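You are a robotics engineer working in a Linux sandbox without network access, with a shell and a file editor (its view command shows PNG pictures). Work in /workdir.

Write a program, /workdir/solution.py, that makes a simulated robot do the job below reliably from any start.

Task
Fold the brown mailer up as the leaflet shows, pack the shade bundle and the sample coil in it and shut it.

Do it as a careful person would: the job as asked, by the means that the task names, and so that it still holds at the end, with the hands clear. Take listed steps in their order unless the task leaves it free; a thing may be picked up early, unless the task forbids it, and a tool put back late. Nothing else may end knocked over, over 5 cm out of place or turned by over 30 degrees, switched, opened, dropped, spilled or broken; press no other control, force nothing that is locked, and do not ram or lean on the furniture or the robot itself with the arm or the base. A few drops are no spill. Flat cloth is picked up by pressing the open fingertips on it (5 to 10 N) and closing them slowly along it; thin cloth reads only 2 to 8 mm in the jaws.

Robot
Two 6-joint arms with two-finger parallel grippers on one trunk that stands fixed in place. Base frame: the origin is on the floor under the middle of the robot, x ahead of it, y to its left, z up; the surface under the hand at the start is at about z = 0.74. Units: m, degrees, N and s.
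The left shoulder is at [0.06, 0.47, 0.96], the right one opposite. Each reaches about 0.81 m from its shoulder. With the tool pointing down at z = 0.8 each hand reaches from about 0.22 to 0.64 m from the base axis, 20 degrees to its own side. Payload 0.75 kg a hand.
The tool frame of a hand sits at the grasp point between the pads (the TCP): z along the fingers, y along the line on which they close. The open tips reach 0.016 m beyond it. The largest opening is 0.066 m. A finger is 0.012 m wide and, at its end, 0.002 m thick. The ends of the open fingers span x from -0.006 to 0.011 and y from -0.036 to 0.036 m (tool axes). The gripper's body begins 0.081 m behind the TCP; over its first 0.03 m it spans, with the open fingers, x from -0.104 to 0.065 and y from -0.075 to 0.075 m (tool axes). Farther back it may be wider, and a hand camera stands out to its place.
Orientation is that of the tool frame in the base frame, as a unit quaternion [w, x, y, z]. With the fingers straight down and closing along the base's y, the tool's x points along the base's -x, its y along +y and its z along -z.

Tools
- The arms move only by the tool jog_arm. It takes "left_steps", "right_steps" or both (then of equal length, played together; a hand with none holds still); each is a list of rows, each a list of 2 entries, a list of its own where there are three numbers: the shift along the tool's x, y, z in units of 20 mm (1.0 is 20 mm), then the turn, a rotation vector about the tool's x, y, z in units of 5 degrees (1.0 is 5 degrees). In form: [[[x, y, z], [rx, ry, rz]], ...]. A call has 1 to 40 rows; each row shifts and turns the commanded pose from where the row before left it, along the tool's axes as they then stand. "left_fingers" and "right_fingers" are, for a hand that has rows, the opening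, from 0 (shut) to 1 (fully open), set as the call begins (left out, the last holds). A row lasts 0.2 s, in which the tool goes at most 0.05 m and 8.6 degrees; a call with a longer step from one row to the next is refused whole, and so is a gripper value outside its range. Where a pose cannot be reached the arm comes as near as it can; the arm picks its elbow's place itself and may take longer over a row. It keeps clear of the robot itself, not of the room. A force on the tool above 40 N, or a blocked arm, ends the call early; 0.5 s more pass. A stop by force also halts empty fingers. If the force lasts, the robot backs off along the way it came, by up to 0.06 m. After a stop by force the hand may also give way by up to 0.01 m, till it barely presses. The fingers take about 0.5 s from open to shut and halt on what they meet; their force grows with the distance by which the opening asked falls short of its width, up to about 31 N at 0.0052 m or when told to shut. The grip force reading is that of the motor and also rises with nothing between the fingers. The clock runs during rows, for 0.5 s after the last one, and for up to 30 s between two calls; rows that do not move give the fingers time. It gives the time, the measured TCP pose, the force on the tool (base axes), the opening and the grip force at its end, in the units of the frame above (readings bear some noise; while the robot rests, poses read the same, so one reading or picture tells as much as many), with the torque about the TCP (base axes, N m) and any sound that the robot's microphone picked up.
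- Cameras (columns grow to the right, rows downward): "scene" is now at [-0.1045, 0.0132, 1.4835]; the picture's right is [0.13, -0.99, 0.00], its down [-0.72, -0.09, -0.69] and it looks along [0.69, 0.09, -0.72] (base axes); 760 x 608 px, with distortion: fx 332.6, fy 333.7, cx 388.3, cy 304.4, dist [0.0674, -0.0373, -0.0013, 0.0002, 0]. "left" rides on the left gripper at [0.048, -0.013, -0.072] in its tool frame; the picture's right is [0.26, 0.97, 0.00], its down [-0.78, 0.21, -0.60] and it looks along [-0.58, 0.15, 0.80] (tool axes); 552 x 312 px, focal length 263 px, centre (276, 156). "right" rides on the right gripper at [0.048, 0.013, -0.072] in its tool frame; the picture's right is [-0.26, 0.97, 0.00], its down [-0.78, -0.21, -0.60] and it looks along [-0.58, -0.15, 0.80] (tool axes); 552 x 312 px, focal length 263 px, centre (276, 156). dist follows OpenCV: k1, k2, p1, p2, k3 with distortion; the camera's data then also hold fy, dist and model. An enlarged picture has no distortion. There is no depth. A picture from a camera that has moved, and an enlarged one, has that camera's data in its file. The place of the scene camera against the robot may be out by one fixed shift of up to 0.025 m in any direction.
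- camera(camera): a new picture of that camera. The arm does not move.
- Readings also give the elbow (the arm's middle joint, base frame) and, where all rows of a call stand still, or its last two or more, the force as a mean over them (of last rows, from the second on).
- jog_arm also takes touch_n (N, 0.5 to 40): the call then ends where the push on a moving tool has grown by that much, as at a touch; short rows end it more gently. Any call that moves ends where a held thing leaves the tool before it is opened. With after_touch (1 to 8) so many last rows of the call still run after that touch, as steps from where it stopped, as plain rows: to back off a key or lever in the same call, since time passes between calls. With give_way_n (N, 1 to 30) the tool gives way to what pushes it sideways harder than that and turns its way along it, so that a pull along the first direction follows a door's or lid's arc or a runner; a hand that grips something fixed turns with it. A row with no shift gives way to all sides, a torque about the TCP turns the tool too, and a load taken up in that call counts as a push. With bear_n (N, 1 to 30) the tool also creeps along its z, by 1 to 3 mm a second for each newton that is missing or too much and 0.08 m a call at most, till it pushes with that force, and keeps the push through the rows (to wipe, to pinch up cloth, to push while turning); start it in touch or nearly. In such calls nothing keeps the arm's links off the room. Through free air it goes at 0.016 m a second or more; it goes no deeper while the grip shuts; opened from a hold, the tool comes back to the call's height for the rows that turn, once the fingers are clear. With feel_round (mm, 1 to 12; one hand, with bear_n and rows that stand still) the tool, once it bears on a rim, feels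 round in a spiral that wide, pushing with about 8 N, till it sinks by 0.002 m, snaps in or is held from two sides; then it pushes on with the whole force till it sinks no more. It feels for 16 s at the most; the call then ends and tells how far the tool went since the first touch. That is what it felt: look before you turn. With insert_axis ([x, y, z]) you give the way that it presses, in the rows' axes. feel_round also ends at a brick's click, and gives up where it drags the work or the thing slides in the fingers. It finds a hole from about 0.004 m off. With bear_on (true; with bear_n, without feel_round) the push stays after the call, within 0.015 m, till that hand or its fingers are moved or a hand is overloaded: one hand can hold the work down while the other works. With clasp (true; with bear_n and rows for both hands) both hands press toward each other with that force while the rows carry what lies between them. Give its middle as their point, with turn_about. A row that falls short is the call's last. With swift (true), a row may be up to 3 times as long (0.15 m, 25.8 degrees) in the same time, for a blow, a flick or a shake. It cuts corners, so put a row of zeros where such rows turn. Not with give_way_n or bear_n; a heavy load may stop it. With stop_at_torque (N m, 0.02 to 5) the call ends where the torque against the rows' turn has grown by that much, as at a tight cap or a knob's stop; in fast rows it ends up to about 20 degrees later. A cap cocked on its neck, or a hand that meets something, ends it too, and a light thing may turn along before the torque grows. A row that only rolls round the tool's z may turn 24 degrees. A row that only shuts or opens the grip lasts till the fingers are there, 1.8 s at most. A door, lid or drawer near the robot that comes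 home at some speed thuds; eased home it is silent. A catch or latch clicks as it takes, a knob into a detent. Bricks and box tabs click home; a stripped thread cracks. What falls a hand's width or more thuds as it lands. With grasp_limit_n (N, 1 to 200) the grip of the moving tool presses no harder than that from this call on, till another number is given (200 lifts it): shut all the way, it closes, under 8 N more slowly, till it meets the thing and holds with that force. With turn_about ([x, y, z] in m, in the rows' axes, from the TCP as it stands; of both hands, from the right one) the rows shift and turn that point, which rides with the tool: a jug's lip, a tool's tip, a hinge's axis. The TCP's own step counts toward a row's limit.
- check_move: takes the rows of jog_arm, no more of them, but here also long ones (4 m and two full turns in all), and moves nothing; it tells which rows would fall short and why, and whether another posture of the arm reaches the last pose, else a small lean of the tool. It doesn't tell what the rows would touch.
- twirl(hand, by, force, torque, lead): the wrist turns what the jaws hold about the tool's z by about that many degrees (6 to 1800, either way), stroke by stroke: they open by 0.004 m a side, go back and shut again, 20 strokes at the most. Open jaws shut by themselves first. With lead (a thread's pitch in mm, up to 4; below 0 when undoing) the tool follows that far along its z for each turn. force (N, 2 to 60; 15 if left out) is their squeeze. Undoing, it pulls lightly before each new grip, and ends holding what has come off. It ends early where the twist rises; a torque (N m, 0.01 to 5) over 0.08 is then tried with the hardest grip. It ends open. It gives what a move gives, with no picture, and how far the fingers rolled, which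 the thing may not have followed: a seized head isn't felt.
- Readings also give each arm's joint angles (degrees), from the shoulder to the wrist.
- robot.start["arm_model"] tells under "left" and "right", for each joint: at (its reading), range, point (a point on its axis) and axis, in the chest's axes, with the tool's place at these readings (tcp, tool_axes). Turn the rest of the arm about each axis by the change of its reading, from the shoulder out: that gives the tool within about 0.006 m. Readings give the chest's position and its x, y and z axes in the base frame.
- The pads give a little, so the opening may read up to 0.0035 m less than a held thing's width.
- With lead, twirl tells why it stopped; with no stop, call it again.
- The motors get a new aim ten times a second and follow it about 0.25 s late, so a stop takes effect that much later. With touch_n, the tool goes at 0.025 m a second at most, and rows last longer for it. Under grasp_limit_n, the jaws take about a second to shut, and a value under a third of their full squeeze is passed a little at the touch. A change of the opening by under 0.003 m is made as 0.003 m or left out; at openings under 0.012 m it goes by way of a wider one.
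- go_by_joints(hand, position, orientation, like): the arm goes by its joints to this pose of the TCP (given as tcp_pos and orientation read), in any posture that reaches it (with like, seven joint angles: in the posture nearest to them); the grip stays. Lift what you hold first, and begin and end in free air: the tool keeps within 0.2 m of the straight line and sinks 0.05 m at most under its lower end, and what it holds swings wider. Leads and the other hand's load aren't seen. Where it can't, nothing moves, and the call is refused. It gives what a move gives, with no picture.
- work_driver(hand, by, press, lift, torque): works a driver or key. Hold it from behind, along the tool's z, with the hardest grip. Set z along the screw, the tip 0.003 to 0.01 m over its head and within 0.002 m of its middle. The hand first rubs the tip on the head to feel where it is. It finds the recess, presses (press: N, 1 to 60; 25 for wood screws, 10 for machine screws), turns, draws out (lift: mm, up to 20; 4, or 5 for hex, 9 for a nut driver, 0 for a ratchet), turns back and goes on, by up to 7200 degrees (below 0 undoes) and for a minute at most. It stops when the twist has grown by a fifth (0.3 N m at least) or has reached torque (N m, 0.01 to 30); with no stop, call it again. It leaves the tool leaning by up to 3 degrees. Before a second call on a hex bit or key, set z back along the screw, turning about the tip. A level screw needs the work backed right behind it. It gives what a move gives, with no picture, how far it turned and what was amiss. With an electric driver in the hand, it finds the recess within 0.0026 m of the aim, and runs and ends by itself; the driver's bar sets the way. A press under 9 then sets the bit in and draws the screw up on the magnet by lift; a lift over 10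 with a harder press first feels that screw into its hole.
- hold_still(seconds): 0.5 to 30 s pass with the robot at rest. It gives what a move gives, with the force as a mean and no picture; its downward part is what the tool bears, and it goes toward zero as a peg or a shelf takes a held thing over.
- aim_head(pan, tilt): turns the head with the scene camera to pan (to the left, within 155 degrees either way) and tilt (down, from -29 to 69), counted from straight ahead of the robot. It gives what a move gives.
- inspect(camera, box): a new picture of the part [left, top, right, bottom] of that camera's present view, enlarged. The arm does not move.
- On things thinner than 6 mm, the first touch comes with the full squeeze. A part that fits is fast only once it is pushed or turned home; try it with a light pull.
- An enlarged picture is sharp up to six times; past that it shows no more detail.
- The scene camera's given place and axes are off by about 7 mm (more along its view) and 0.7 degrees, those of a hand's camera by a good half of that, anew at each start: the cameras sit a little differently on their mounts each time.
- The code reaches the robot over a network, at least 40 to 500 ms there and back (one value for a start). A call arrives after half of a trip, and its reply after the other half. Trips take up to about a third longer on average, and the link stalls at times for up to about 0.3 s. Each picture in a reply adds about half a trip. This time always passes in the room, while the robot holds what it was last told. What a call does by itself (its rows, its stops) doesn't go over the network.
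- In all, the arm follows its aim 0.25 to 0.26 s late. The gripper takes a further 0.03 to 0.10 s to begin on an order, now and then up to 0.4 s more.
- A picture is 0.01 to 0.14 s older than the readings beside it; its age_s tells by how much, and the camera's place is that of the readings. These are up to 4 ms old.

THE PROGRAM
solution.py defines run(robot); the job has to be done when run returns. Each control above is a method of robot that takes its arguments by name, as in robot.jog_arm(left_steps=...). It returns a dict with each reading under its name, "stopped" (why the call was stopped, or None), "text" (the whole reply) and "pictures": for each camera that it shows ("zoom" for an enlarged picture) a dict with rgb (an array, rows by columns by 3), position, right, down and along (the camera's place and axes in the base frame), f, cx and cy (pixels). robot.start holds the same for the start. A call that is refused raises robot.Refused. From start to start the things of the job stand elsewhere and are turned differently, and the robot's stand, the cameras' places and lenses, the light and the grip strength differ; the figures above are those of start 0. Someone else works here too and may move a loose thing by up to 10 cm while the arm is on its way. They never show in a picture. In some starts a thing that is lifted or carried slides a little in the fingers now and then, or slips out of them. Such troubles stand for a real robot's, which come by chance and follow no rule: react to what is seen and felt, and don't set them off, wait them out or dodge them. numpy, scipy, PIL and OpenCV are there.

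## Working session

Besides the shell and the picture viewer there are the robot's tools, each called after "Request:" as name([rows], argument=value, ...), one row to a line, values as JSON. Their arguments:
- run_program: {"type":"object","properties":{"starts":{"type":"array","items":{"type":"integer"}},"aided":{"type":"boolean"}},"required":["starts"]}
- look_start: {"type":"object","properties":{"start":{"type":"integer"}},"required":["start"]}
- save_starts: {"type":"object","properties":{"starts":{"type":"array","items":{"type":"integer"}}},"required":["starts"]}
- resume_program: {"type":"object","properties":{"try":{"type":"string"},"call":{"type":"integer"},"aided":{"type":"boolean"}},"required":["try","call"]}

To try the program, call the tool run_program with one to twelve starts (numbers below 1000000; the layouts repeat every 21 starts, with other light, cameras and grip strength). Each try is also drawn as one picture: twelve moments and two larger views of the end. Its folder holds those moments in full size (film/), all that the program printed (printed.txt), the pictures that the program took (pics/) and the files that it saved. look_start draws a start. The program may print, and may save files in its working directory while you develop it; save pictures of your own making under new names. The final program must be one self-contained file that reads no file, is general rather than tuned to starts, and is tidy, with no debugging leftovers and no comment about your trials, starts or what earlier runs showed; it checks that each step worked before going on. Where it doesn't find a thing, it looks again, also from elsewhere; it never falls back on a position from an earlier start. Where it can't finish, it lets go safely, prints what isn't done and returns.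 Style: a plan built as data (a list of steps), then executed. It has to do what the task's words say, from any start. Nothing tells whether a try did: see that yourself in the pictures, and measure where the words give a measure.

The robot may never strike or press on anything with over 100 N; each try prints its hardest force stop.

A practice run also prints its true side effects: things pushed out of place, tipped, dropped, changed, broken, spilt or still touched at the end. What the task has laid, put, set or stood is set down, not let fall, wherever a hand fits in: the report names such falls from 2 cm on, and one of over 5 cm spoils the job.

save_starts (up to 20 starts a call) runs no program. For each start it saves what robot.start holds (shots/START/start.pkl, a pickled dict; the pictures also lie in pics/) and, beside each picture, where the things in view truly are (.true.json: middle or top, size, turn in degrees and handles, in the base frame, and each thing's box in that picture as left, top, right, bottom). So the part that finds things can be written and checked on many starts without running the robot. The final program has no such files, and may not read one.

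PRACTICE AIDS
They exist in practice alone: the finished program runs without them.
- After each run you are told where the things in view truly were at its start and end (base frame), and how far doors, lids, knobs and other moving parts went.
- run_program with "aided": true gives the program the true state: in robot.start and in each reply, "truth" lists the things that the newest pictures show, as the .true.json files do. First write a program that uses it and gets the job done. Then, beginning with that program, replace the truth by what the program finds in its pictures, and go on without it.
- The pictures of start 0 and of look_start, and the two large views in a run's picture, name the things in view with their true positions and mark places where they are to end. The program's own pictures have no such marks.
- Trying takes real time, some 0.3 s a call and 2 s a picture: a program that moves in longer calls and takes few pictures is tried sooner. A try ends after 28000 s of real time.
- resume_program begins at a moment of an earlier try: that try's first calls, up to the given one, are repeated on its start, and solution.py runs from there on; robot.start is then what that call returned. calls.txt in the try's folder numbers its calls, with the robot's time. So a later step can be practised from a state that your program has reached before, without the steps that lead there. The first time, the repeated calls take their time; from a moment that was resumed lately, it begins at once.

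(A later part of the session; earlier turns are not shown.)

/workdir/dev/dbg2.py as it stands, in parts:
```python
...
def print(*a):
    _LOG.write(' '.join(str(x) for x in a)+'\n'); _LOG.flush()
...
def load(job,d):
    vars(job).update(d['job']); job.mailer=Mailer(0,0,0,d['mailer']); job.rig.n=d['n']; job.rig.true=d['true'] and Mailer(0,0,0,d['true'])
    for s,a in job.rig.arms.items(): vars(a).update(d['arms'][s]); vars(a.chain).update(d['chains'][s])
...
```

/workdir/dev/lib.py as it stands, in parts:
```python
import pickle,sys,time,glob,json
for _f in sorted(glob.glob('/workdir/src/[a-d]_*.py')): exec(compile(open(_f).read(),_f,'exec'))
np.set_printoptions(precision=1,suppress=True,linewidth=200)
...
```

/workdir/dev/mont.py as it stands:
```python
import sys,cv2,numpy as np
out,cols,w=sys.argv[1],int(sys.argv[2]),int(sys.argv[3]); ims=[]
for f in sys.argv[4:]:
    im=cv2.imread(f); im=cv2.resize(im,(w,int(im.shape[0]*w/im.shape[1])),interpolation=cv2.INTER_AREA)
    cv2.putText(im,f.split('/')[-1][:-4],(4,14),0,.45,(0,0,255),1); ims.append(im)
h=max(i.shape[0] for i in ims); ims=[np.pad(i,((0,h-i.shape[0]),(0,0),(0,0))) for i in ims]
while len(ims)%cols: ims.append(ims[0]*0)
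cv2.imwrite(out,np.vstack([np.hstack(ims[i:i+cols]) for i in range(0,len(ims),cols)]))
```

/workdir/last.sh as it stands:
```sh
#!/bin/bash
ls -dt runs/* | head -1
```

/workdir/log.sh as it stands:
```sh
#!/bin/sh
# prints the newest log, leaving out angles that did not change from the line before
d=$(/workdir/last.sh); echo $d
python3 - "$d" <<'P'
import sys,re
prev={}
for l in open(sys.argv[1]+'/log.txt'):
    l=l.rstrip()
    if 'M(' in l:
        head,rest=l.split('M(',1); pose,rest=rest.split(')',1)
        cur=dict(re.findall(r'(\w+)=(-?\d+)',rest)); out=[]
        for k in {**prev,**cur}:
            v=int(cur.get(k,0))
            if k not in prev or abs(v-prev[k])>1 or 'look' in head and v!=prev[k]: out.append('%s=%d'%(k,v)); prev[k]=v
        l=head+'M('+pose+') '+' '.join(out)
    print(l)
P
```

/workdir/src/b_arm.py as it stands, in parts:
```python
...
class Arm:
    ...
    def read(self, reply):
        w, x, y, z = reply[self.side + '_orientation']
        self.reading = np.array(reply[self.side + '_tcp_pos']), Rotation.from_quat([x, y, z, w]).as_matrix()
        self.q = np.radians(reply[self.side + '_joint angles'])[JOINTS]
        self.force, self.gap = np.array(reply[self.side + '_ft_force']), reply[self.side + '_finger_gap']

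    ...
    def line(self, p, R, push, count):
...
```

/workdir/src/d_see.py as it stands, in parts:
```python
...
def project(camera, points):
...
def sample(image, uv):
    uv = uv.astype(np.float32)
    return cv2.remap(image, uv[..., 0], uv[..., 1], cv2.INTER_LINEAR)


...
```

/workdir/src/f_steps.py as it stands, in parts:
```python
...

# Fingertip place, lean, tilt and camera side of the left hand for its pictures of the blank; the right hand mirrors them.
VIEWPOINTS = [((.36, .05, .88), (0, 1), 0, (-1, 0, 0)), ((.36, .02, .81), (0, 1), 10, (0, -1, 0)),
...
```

Request:
resume_program(try="runs/064_start2", call=277, aided=true)

```text
start 2: the program ran to its end; ended at 869 s after 33 calls; force stops 0; side effects: none; picture: runs/066_start2/film.png
truly, at the start (base frame, m): brown mailer middle [0.341, -0.035, 0.741], turned -90.0 degrees; shade bundle middle [0.622, -0.321, 0.748], turned -50.0 degrees; brown mailer inside top [0.345, -0.035, 0.743], turned -90.0 degrees; sample coil middle [0.448, 0.323, 0.749], turned 30.0 degrees; brown mailer right inner wall middle [0.342, -0.223, 0.741], turned to -0.0 degrees (shut 90.0, open 0.0); brown mailer right wall top middle [0.342, -0.191, 0.741], turned to -0.0 degrees (shut 90.0, open 0.0); brown mailer right outer wall middle [0.342, -0.158, 0.741], turned to -0.0 degrees (shut 90.0, open 0.0); brown mailer right back ear middle [0.421, -0.147, 0.741], turned to 0.0 degrees (shut 90.0, open 0.0); brown mailer left wall top middle [0.341, 0.121, 0.741], turned to -0.0 degrees (shut 90.0, open 0.0); brown mailer right front ear middle [0.262, -0.147, 0.741], turned to -0.0 degrees (shut 90.0, open 0.0); brown mailer left inner wall middle [0.341, 0.153, 0.741], turned to -0.0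 degrees (shut 90.0, open 0.0); brown mailer left outer wall middle [0.341, 0.088, 0.741], turned to -0.0 degrees (shut 90.0, open 0.0); brown mailer left front ear middle [0.262, 0.077, 0.741], turned to -0.0 degrees (shut 90.0, open 0.0); brown mailer left back ear middle [0.421, 0.078, 0.741], turned to 0.0 degrees (shut 90.0, open 0.0); brown mailer right lid wing middle [0.502, -0.138, 0.741], turned to 0.0 degrees (shut 90.0, open 0.0); brown mailer back wall middle [0.423, -0.035, 0.741], turned to -0.0 degrees (shut 90.0, open 0.0)
truly, at the end (base frame, m): brown mailer middle [0.355, -0.002, 0.741], turned -90.0 degrees; brown mailer right wall top middle [0.355, -0.093, 0.801], turned to 89.6 degrees (shut 90.0, open 0.0); brown mailer left wall top middle [0.354, 0.088, 0.801], turned to 88.6 degrees (shut 90.0, open 0.0); brown mailer right outer wall middle [0.355, -0.096, 0.771], turned to 89.5 degrees (shut 90.0, open 0.0); brown mailer right front ear middle [0.326, -0.093, 0.77], turned to 89.4 degrees (shut 90.0, open 0.0); brown mailer right inner wall middle [0.355, -0.089, 0.772], turned to 89.7 degrees (shut 90.0, open 0.0); brown mailer left outer wall middle [0.354, 0.091, 0.771], turned to 89.5 degrees (shut 90.0, open 0.0); brown mailer right lid wing middle [0.356, -0.08, 0.777], turned to 103.2 degrees (shut 90.0, open 0.0); brown mailer left inner wall middle [0.354, 0.084, 0.772], turned to 90.7 degrees (shut 90.0, open 0.0); brown mailer left front ear middle [0.325, 0.087, 0.77], turned to 89.4 degrees (shut 90.0, open 0.0); brown mailer left lid wing middle [0.355, 0.075, 0.777], turned to 103.2 degrees (shut 90.0, open 0.0); brown mailer lid middle [0.355, -0.002, 0.798], turned to 91.4 degrees (shut 90.0, open 0.0); brown mailer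 front wall middle [0.303, -0.003, 0.771], turned to 89.2 degrees (shut 90.0, open 0.0); brown mailer tuck flap middle [0.306, -0.003, 0.77], turned to 88.2 degrees (shut 90.0, open 0.0); brown mailer back wall middle [0.406, -0.002, 0.771], turned to 91.2 degrees (shut 90.0, open 0.0)
truly, parts that move: brown mailer right inner wall turns from 90 (shut) to 0 (open) degrees: -0 at the start, -0 to 89.7 on the way, 89.7 at the end; brown mailer right wall top turns from 90 (shut) to 0 (open) degrees: -0 at the start, -0 to 89.7 on the way, 89.6 at the end; brown mailer right outer wall turns from 90 (shut) to 0 (open) degrees: -0 at the start, -0 to 89.8 on the way, 89.5 at the end; brown mailer right back ear turns from 90 (shut) to 0 (open) degrees: 0 at the start, 0 to 0 on the way, 0 at the end; brown mailer left wall top turns from 90 (shut) to 0 (open) degrees: -0 at the start, -0 to 89 on the way, 88.6 at the end; brown mailer right front ear turns from 90 (shut) to 0 (open) degrees: -0 at the start, -0 to 89.5 on the way, 89.4 at the end; brown mailer left inner wall turns from 90 (shut) to 0 (open) degrees: -0 at the start, -0 to 90.7 on the way, 90.7 at the end; brown mailer left outer wall turns from 90 (shut) to 0 (open) degrees: -0 at the start, -0 to 89.5 on the way, 89.5 at the end
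```

```bash
cd /workdir; ./log.sh; ls $(./last.sh)/pics
```

```text
runs/066_start2
== steady_box(job,job.right)
[278] r [ 91 8 162] e[ 0 -2 0] F[ 3 -4 1] M(353,-3,-88.0) F=89 B=89 Lid=-42 T=62 Lfe=89 Lbe=89 Lo=90 Lt=89 Li=90 Lw=104 Rfe=89 Rbe=89 Ro=90 Rt=90 Ri=90 Rw=103
[279] r [91 9 62] e[-1 0 0] F[ 0 -2 17] M(353,-3,-88.0) 
   saved 279
== shut_lid(job,job.left)
[280] l [-22 135 197] e[-1 -1 -1] F[-7 -8 -2] M(353,-3,-88.0) 
[281] l [ 2 137 117] e[1 1 1] F[1 2 3] M(353,-3,-88.0) 
[282] l [ 1 122 115] e[0 0 0] F[10 8 -1] M(353,-3,-88.0) 
[283] l [ 0 108 126] e[-1 1 -1] F[9 7 0] M(353,-3,-88.0) Lid=-36
[284] l [ -2 94 135] e[-2 3 0] F[9 8 0] M(353,-3,-88.0) Lid=-27
[285] l [ -2 80 140] e[-3 6 0] F[ 8 7 -1] M(353,-3,-88.0) B=91 Lid=-19
[286] l [ -3 62 144] e[-3 6 1] F[8 7 0] M(353,-3,-88.0) Lid=-9
[287] l [ 0 40 142] e[ 0 -1 -1] F[7 7 0] M(353,-3,-88.0) Lid=6
[288] l [ 0 25 139] e[ 0 -1 -1] F[6 6 1] M(353,-3,-88.0) Lid=16
[289] l [ -1 13 135] e[-1 -1 1] F[4 3 0] M(352,-3,-88.0) Lid=26
[290] l [ -1 1 126] e[-1 -1 0] F[-2 1 2] M(352,-3,-88.0) Lid=37
[291] l [ 0 -9 117] e[0 0 1] F[0 1 5] M(352,-3,-88.0) Lid=46
[292] l [ -1 1 109] e[-1 1 1] F[-6 -5 3] M(352,-3,-88.0) 
[293] l [ 0 5 104] e[ 0 -1 1] F[-7 -4 4] M(352,-3,-88.0) T=73
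[294] l [ 0 4 101] e[ 0 -2 -2] F[7 4 1] M(352,-3,-88.0) Lid=48 T=86
[295] l [ 0 3 102] e[ 0 -3 -1] F[5 1 1] M(352,-3,-88.0) Lid=51 T=96
[296] l [ 0 2 101] e[ 0 -4 -2] F[5 1 0] M(352,-3,-88.0) T=108
[297] l [ 0 -1 99] e[ 0 -6 -3] F[ 3 -1 1] M(352,-3,-88.0) Lid=56 T=116
[298] l [ 1 -6 93] e[ 1 -4 -1] F[ 1 -3 4] M(353,-3,-88.0) B=89 Lid=62 T=114
[299] l [ 1 -10 86] e[ 1 -2 0] F[ 0 -2 4] M(355,-3,-90.0) Lid=69
[300] l [ 1 -12 83] e[ 1 -2 1] F[-4 -3 4] M(355,-3,-90.0) B=91 Lid=71 T=102
[301] l [ 0 -13 77] e[-1 -2 -1] F[-4 -2 2] M(355,-3,-90.0) Lid=77 T=100
[302] l [ -5 -12 72] e[-6 6 -5] F[7 5 0] M(355,-3,-90.0) Lid=80 T=98
[303] l [ -6 -14 67] e[-6 5 -3] F[0 3 5] M(355,-3,-90.0) Lid=85 T=94
[304] l [ -6 -16 60] e[-7 3 -3] F[-1 2 9] M(355,-3,-90.0) Lid=91 T=88
[305] l [ -6 -16 60] e[-7 4 0] F[-2 1 16] M(355,-3,-90.0) 
   saved 305
== snap(job)
   saved 306
== withdraw(job,job.left)
[307] l [-13 -19 137] e[-1 1 -1] F[ 0 0 -3] M(355,-3,-90.0) 
   saved 307
== withdraw(job,job.right)
[308] r [124 11 126] e[-1 0 -1] F[-2 3 -2] M(355,-2,-90.0) 
   saved 308
== park
   saved 309
== look
[310] look M(355,-2,-89.7) Li=91 Lw=103
   saved 310
341_zoom.json
341_zoom.png
371_zoom.json
371_zoom.png
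375_zoom.json
375_zoom.png
```

```bash
cd /workdir; ls runs/066_start2/film; cp -r src /tmp/src_066
```

```text
00_805s.png
01_805s.png
02_805s.png
03_848s.png
04_848s.png
05_848s.png
06_848s.png
07_848s.png
08_848s.png
09_869s.png
10_869s.png
11_869s.png
```

View /workdir/runs/066_start2/pics/375_zoom.png

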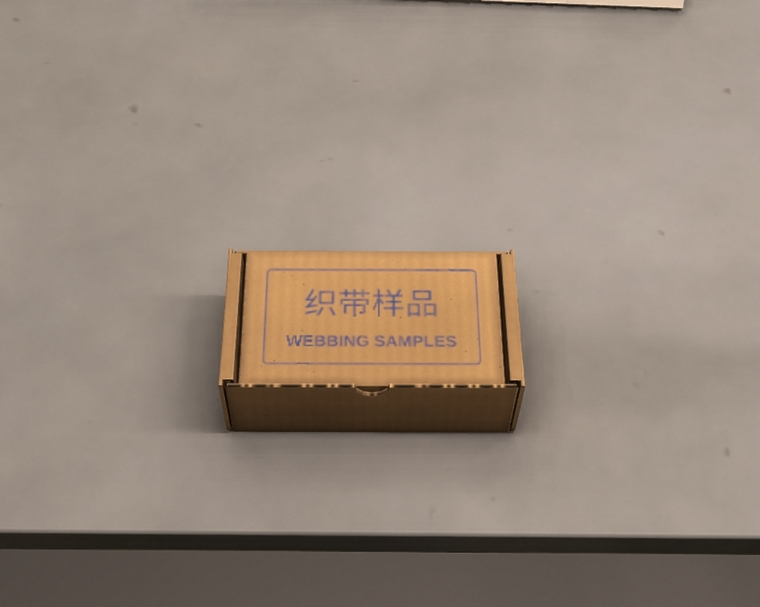

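```bash
cd /workdir; python3 - <<'E'
import cv2,glob,json,numpy as np
ims=[]
for s in range(20):
    f=glob.glob('shots/%d/**/*scene.png'%s,recursive=True)[0]
    im=cv2.imread(f)[170:560,60:720]; im=cv2.resize(im,None,fx=.6,fy=.6,interpolation=cv2.INTER_AREA); cv2.putText(im,str(s),(5,20),0,.7,(0,0,255),2); ims.append(im)
    T={t['name']:t for t in json.load(open(f.replace('.png','.true.json')))['things']}
    print(s,*[(k.split()[-1],np.round(T[k]['centre'][:2],2).tolist(),T[k].get('yaw')) for k in T if not k.startswith('brown mailer ')])
cv2.imwrite('pics/all.png',np.vstack([np.hstack(ims[i:i+4]) for i in range(0,20,4)]))
E
```

```text
0 ('mailer', [0.38, -0.1], -122.0) ('bundle', [0.43, -0.4], -104.0) ('coil', [0.32, 0.34], 111.0)
1 ('mailer', [0.38, 0.04], -148.0) ('bundle', [0.28, -0.2], 177.0) ('coil', [0.38, 0.31], 29.0)
2 ('mailer', [0.34, -0.04], -90.0) ('bundle', [0.62, -0.32], -50.0) ('coil', [0.45, 0.32], 30.0)
3 ('mailer', [0.49, -0.03], 126.0) ('bundle', [0.4, -0.3], 145.0) ('coil', [0.43, 0.28], 172.0)
4 ('mailer', [0.38, -0.01], -58.0) ('bundle', [0.29, -0.24], 109.0) ('coil', [0.44, 0.43], -172.0)
5 ('mailer', [0.46, 0.01], 83.0) ('bundle', [0.42, -0.35], -77.0) ('coil', [0.37, 0.31], -168.0)
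6 ('mailer', [0.38, 0.01], -161.0) ('bundle', [0.48, -0.37], -12.0) ('coil', [0.44, 0.27], -125.0)
7 ('mailer', [0.36, 0.08], -104.0) ('bundle', [0.48, -0.25], 151.0) ('coil', [0.55, 0.37], 158.0)
8 ('mailer', [0.36, -0.09], -120.0) ('bundle', [0.34, -0.41], 142.0) ('coil', [0.32, 0.31], -49.0)
9 ('mailer', [0.38, -0.03], -38.0) ('bundle', [0.35, -0.32], -120.0) ('coil', [0.37, 0.34], -146.0)
10 ('mailer', [0.34, -0.02], -39.0) ('bundle', [0.37, -0.25], -65.0) ('coil', [0.43, 0.38], 45.0)
11 ('mailer', [0.48, 0.02], 73.0) ('bundle', [0.38, -0.27], 27.0) ('coil', [0.35, 0.3], -9.0)
12 ('mailer', [0.4, 0.01], -43.0) ('bundle', [0.53, -0.31], -62.0) ('coil', [0.32, 0.32], 19.0)
13 ('mailer', [0.33, -0.08], -118.0) ('bundle', [0.4, -0.36], -169.0) ('coil', [0.5, 0.37], -166.0)
14 ('mailer', [0.45, -0.02], 124.0) ('bundle', [0.42, -0.38], 159.0) ('coil', [0.48, 0.29], -86.0)
15 ('mailer', [0.39, 0.06], 28.0) ('bundle', [0.56, -0.28], -24.0) ('coil', [0.51, 0.28], 57.0)
16 ('mailer', [0.43, 0.07], 89.0) ('bundle', [0.32, -0.32], -51.0) ('coil', [0.4, 0.38], -148.0)
17 ('mailer', [0.4, 0.12], -87.0) ('bundle', [0.34, -0.3], 80.0) ('coil', [0.52, 0.32], 1.0)
18 ('mailer', [0.36, -0.02], 138.0) ('bundle', [0.5, -0.34], 154.0) ('coil', [0.42, 0.29], 170.0)
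19 ('mailer', [0.38, -0.12], -133.0) ('bundle', [0.4, -0.41], -52.0) ('coil', [0.4, 0.35], 3.0)
```

View /workdir/pics/all.png

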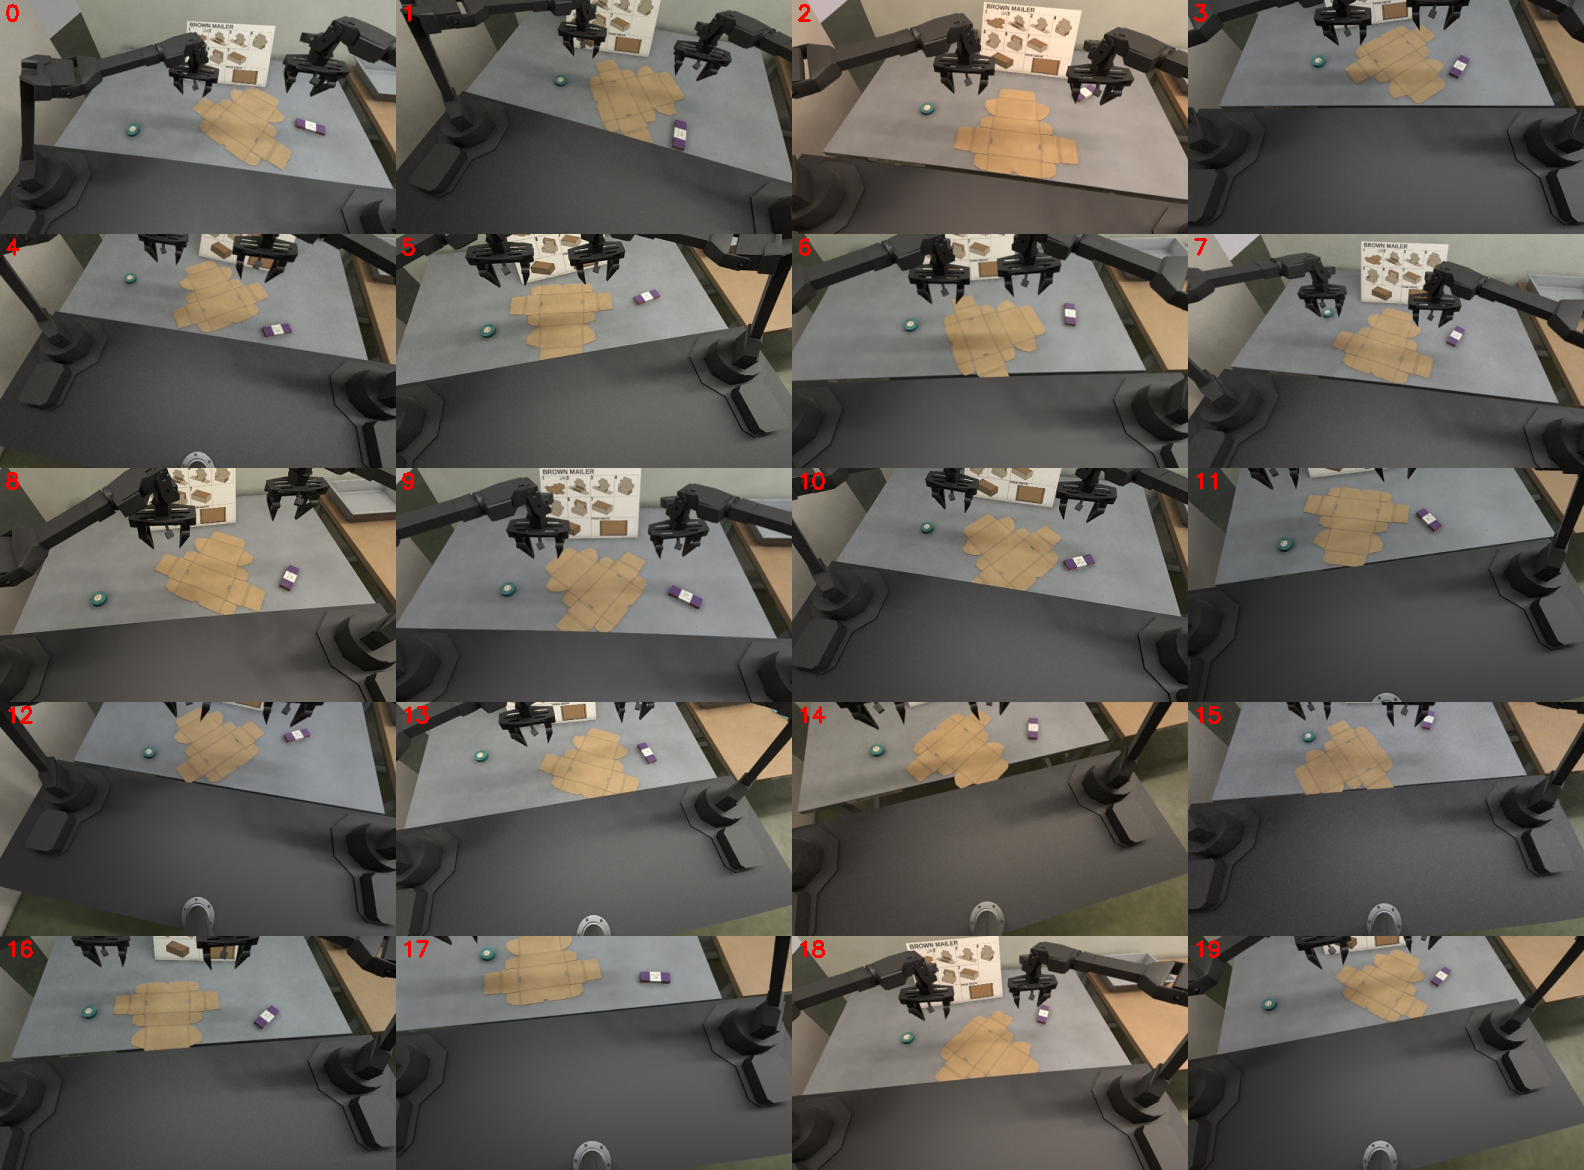

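```bash
cd /workdir; ls runs/05[3-8]*/pics/*zoom.png runs/064*/pics/*zoom.png; python3 dev/mont.py pics/m.png 3 520 $(ls runs/053*/pics/*zoom.png | tail -1) $(ls runs/054*/pics/*zoom.png | head -1) $(ls runs/054*/pics/*zoom.png | tail -1) $(ls runs/057*/pics/*zoom.png | tail -1) runs/060*/pics/274_zoom.png runs/064*/pics/314_zoom.png
```

```text
runs/053_start2/pics/077_zoom.png
runs/053_start2/pics/118_zoom.png
runs/054_start2/pics/119_zoom.png
runs/054_start2/pics/130_zoom.png
runs/054_start2/pics/136_zoom.png
runs/054_start2/pics/150_zoom.png
runs/054_start2/pics/156_zoom.png
runs/054_start2/pics/167_zoom.png
runs/054_start2/pics/187_zoom.png
runs/054_start2/pics/190_zoom.png
runs/055_start2/pics/168_zoom.png
runs/055_start2/pics/190_zoom.png
runs/055_start2/pics/193_zoom.png
runs/056_start2/pics/193_zoom.png
runs/056_start2/pics/196_zoom.png
runs/057_start2/pics/198_zoom.png
runs/057_start2/pics/205_zoom.png
runs/057_start2/pics/206_zoom.png
runs/058_start2/pics/207_zoom.png
runs/058_start2/pics/211_zoom.png
runs/058_start2/pics/218_zoom.png
runs/058_start2/pics/241_zoom.png
runs/058_start2/pics/249_zoom.png
runs/058_start2/pics/250_zoom.png
runs/058_start2/pics/251_zoom.png
runs/058_start2/pics/252_zoom.png
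runs/058_start2/pics/253_zoom.png
runs/064_start2/pics/303_zoom.png
runs/064_start2/pics/314_zoom.png
runs/064_start2/pics/328_zoom.png
runs/064_start2/pics/339_zoom.png[ WARN:0@0.163] global loadsave.cpp:275 findDecoder imread_('runs/060*/pics/274_zoom.png'): can't open/read file: check file path/integrity
Traceback (most recent call last):
  File "/workdir/dev/mont.py", line 4, in <module>
    im=cv2.imread(f); im=cv2.resize(im,(w,int(im.shape[0]*w/im.shape[1])),interpolation=cv2.INTER_AREA)
                                              ^^^^^^^^
AttributeError: 'NoneType' object has no attribute 'shape'
```

View /workdir/pics/m.png

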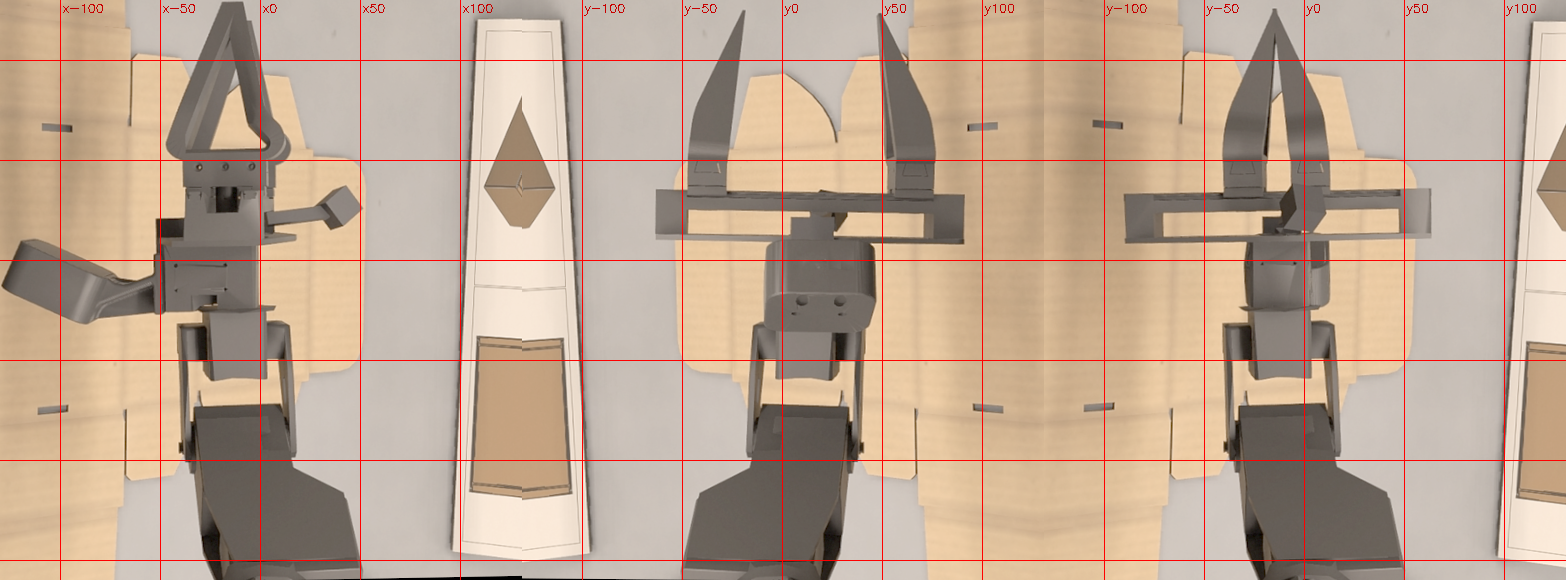

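```bash
cd /workdir; python3 dev/mont.py pics/m.png 3 520 runs/053*/pics/077_zoom.png runs/053*/pics/118_zoom.png runs/054*/pics/130_zoom.png runs/054*/pics/190_zoom.png runs/058*/pics/211_zoom.png runs/064*/pics/314_zoom.png
```

```text
(no output)
```

View /workdir/pics/m.png

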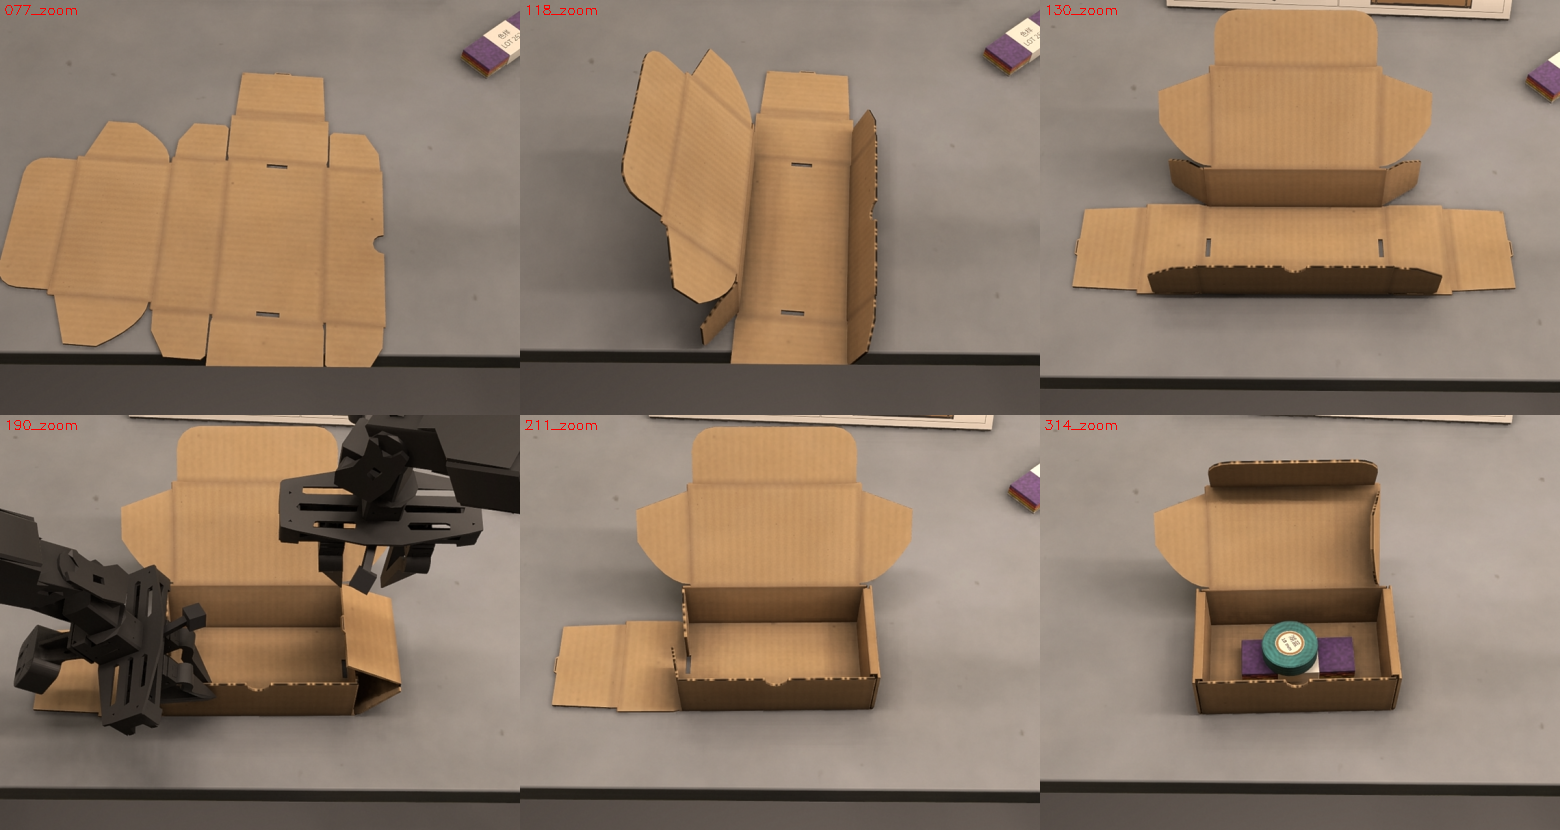

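```bash
cd /workdir; cat > /tmp/r.py <<'E'
import pickle,glob
exec(''.join(open(f).read() for f in sorted(glob.glob('/workdir/src/[a-d]_*.py'))))
X,Y=np.meshgrid(np.arange(.95,.1,-.004),np.arange(.75,-.75,-.004),indexing='ij'); P=np.stack([X,Y,0*X+.74],-1)
ims=[]
for s in range(20):
    c=pickle.load(open('/workdir/shots/%d/start.pkl'%s,'rb'))['pictures']['scene']
    im=sample(c['rgb'],project(c,P))[...,::-1].copy()
    for y in(-.5,.5): cv2.line(im,(int((.75-y)/.004),0),(int((.75-y)/.004),300),(0,0,255))
    cv2.line(im,(0,int(.35/.004)),(400,int(.35/.004)),(0,0,255)); cv2.putText(im,str(s),(5,20),0,.7,(0,0,255),2); ims.append(im)
cv2.imwrite('/workdir/pics/all.png',np.vstack([np.hstack(ims[i:i+4]) for i in range(0,20,4)]))
E
python3 /tmp/r.py
```

```text
(no output)
```

View /workdir/pics/all.png

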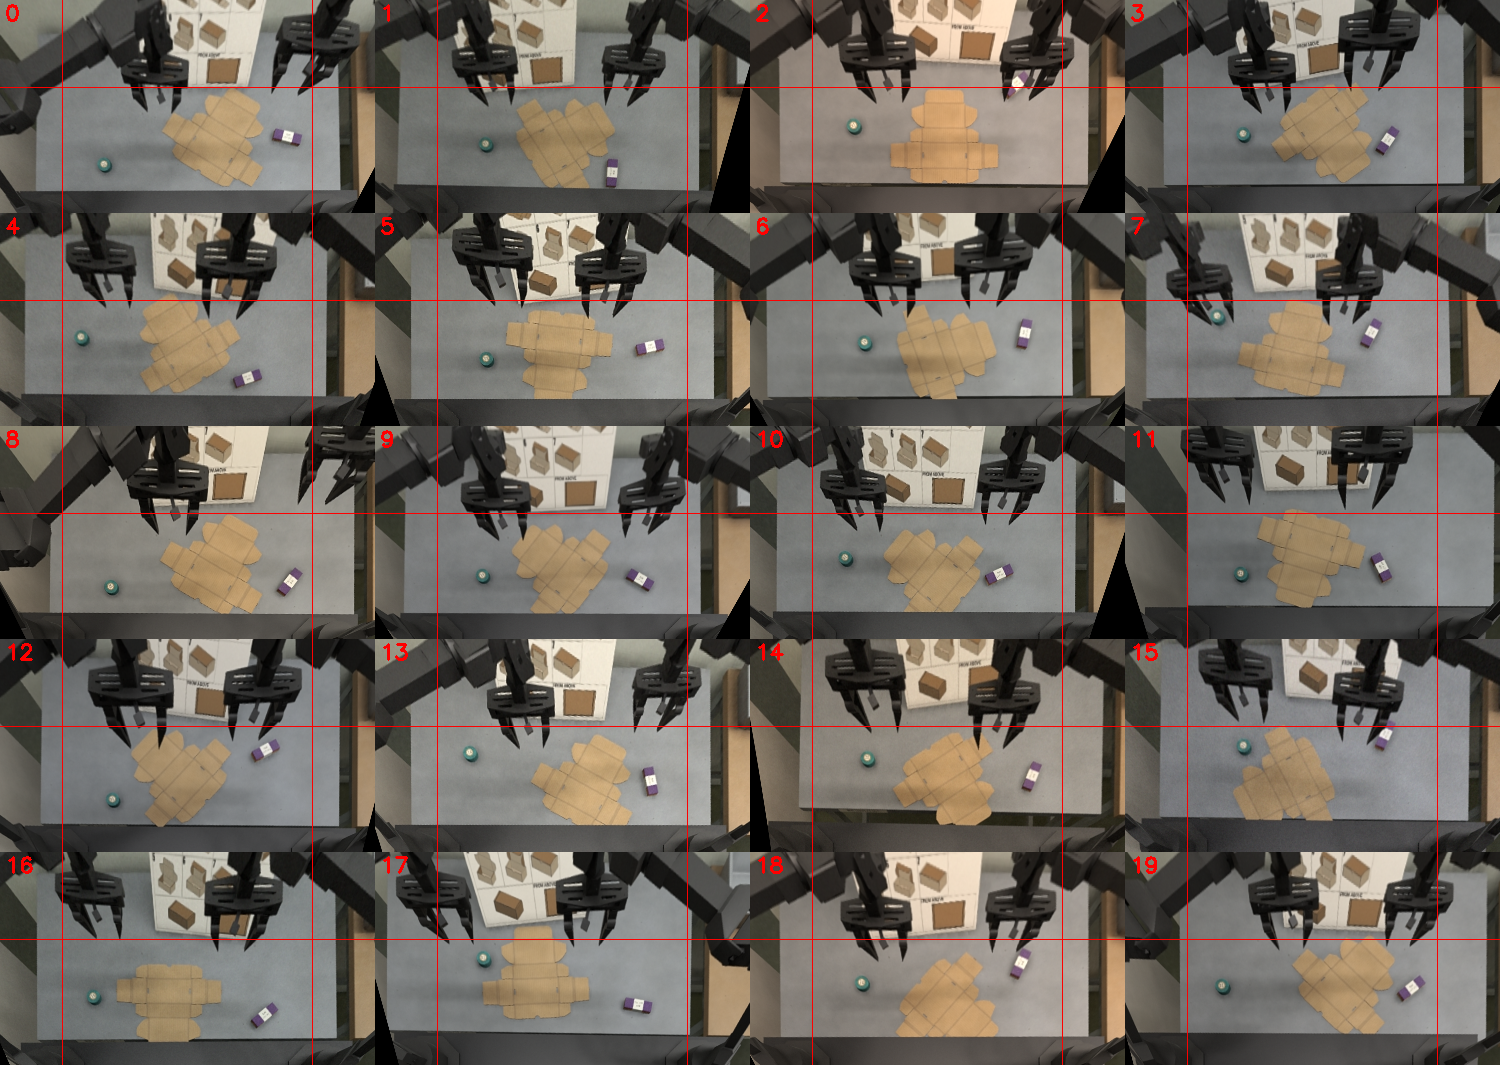

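```bash
cd /workdir; grep -h "look\|== " runs/053*/log.txt runs/054*/log.txt runs/056*/log.txt runs/057*/log.txt runs/058*/log.txt | cut -c1-200; grep -h "^\[" runs/053*/log.txt | cut -c1-170 | head -50
```

```text
== raise_front
== raise_back
== raise_back2
== park
== look
[87] look M(355,-46,-4.3) F=70 B=89 Lid=-38 T=1 Lbe=-36 Rbe=-36
== face_robot
== park
== look
[96] look M(371,-1,-89.4) F=84 B=86 Lid=-38 T=1 Lbe=-36 Rbe=-36
== hold_box(job,job.right)
== look
[102] look M(372,-2,-89.7) F=89 B=84 Lid=-38 T=1 Lbe=-36 Rbe=-36
== ears(job,job.left)
== let_go(job,job.right)
== park
== look
[114] look M(368,-2,-88.8) F=85 B=79 Lid=-38 T=1 Lfe=79 Lbe=94 Rbe=-35
== hold_box(job,job.left)
== look
[120] look M(367,-1,-88.8) F=89 B=79 Lid=-38 T=1 Lfe=79 Lbe=94 Rbe=-35
== ears(job,job.right)
== look
[129] look M(364,-1,-89.7) F=88 B=78 Lid=-38 T=1 Lfe=79 Lbe=94 Rfe=83 Rbe=92
== side_wall(job,job.right)
== side_wall2(job,job.right)
== side_wall3(job,job.right)
== look
[148] look M(364,0,-87.2 t1) F=89 B=80 Lid=-38 T=1 Lfe=79 Lbe=94 Rfe=90 Rbe=90 Ro=90 Rt=69 Ri=111
== side_wall4(job,job.right)
== look
[151] look M(358,-2,-89.1) F=89 B=80 Lid=-38 T=1 Lfe=79 Lbe=94 Rfe=88 Rbe=88 Ro=51 Rt=41 Ri=61
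== side_wall2(job,job.right)
== side_wall3(job,job.right)
== look
[151] look M(365,1,-88.8) F=88 B=86 Lid=-38 T=1 Lfe=79 Lbe=94 Rfe=90 Rbe=90 Ro=90 Rt=77 Ri=104 Rw=1
== side_wall4(job,job.right)
== look
[154] look M(365,1,-88.8) F=88 B=86 Lid=-38 T=1 Lfe=79 Lbe=94 Rfe=89 Rbe=89 Ro=90 Rt=79 Ri=101 Rw=1
== seat(job,job.right)
== look
[161] look M(364,1,-89.1) F=88 B=88 Lid=-38 T=1 Lfe=79 Lbe=94 Rfe=89 Rbe=89 Ro=90 Rt=89 Ri=90 Rw=1
== snap(job,90,(70,0,30))
== let_go(job,job.left)
== park
== look
[165] look M(364,1,-89.1) F=88 B=88 Lid=-38 T=1 Lfe=79 Lbe=94 Rfe=89 Rbe=89 Ro=90 Rt=89 Ri=90 Rw=1
== hold_box(job,job.right)
== look
[171] look M(363,-1,-89.1) F=90 B=88 Lid=-38 T=1 Lfe=79 Lbe=94 Rfe=89 Rbe=89 Ro=90 Rt=89 Ri=90 Rw=1
== lift_side(job,job.left)
== roll_side(job,job.left)
== look
[193] look M(358,-1,-88.8) F=89 B=89 Lid=-38 T=1 Lfe=90 Lbe=89 Lo=90 Lt=79 Li=100 Rfe=89 Rbe=89 Ro=90 Rt=89 Ri=90 Rw=1
== seat_side(job,job.left)
== let_go(job,job.right)
== park
== look
[200] look M(359,-3,-87.6) F=89 B=89 Lid=-38 T=1 Lfe=89 Lbe=89 Lo=90 Lt=88 Li=91 Rfe=89 Rbe=89 Ro=90 Rt=89 Ri=90 Rw=1
== snap(job,50,(323,88,0))
== snap(job,60,(-323,80,0))
== snap(job,70,(321,258,0))
== snap(job,150,(0,20,30))
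[56] l [-27 25 103] e[-2 0 0] F[-3 4 3] M(356,-44,-4.3) 
[57] l [-27 24 6] e[-1 -3 3] F[ 2 3 19] M(357,-46,-4.3) 
[58] r [ -27 -121 39] e[-1 -2 -1] F[-2 -3 0] M(357,-46,-4.3) 
[59] r [ -27 -108 -1] e[-1 -1 -1] F[ -4 -18 6] M(357,-46,-4.3) 
[60] r [-28 -98 34] e[-1 -4 -3] F[ -5 -21 6] M(357,-45,-4.0) F=37
[61] r [ -25 -114 52] e[ 2 -1 -1] F[ 3 5 -1] M(357,-45,-4.0) F=14
[62] r [ -27 -106 1] e[ 0 -4 -2] F[-5 -9 4] M(357,-45,-4.0) F=12
[63] r [-30 -15 32] e[-4 0 0] F[-2 -9 8] M(357,-45,-3.7) F=140 Lfe=-10 Rfe=-10
[65] r [-26 -73 43] e[ 1 -1 0] F[ 3 3 -2] M(357,-45,-3.7) F=84
[66] r [-26 -96 101] e[ 1 -1 -1] F[ 4 3 -3] M(357,-45,-3.7) F=84
[67] l [-27 60 126] e[-2 0 -1] F[ 0 -1 -4] M(357,-45,-4.0) F=84
[68] r [ -2 8 102] e[-1 -1 -1] F[-3 -5 0] M(357,-45,-4.0) F=84
[69] r [ 0 -15 4] e[1 0 1] F[ 4 0 17] M(357,-46,-4.0) F=71
[70] l [ -1 277 39] e[-1 0 -1] F[ 0 -1 2] M(357,-46,-4.0) F=71
[71] l [ -2 261 0] e[-3 -4 0] F[-3 12 8] M(357,-46,-4.0) F=71
[72] l [ -3 254 32] e[-1 1 -2] F[-5 16 4] M(357,-47,-4.3) F=71 Lid=3 T=28
[73] l [ -1 274 49] e[ 0 1 -1] F[ 4 -4 -2] M(357,-47,-4.3) F=71 T=9
[74] l [ -3 275 2] e[-2 0 0] F[-4 3 6] M(357,-47,-4.3) F=71 T=9
[75] l [ -2 242 51] e[-1 3 -4] F[ 0 3 -4] M(357,-47,-4.3) F=71 B=8 Lid=7 T=13
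[76] l [ -2 231 56] e[-3 -7 2] F[ 2 -6 2] M(356,-46,-4.0) F=71 B=6 Lid=8 T=28
[77] l [ -2 172 152] e[-3 -1 -1] F[ 5 -4 -2] M(355,-45,-4.3) F=70 B=48 Lid=4 T=6
[78] l [ 1 207 188] e[ 0 1 -2] F[ 5 -4 -1] M(355,-45,-4.3) F=70 B=42 T=1
[79] l [ 1 252 170] e[0 1 0] F[ 4 -1 -1] M(355,-45,-4.3) F=70 B=42 T=1
[80] l [ -1 137 11] e[-2 1 -1] F[-3 2 2] M(355,-45,-4.3) F=70 B=48 T=1
[81] l [-10 12 29] e[-11 -2 2] F[-8 19 22] M(355,-46,-4.3) F=70 B=148 Lid=-60 T=1 Lbe=-28 Rbe=-28
[83] l [ 1 77 41] e[ 0 2 -2] F[ 4 -4 -4] M(355,-46,-4.3) F=70 B=97 Lid=-38 T=1 Lbe=-36 Rbe=-36
[84] l [ 0 259 148] e[-1 2 -2] F[ 0 0 -4] M(355,-46,-4.3) F=70 B=90 Lid=-38 T=1 Lbe=-36 Rbe=-36
[85] r [ 1 -35 135] e[ 0 -1 -2] F[-1 0 -4] M(355,-46,-4.3) F=70 B=89 Lid=-38 T=1 Lbe=-36 Rbe=-36
[87] look M(355,-46,-4.3) F=70 B=89 Lid=-38 T=1 Lbe=-36 Rbe=-36
```

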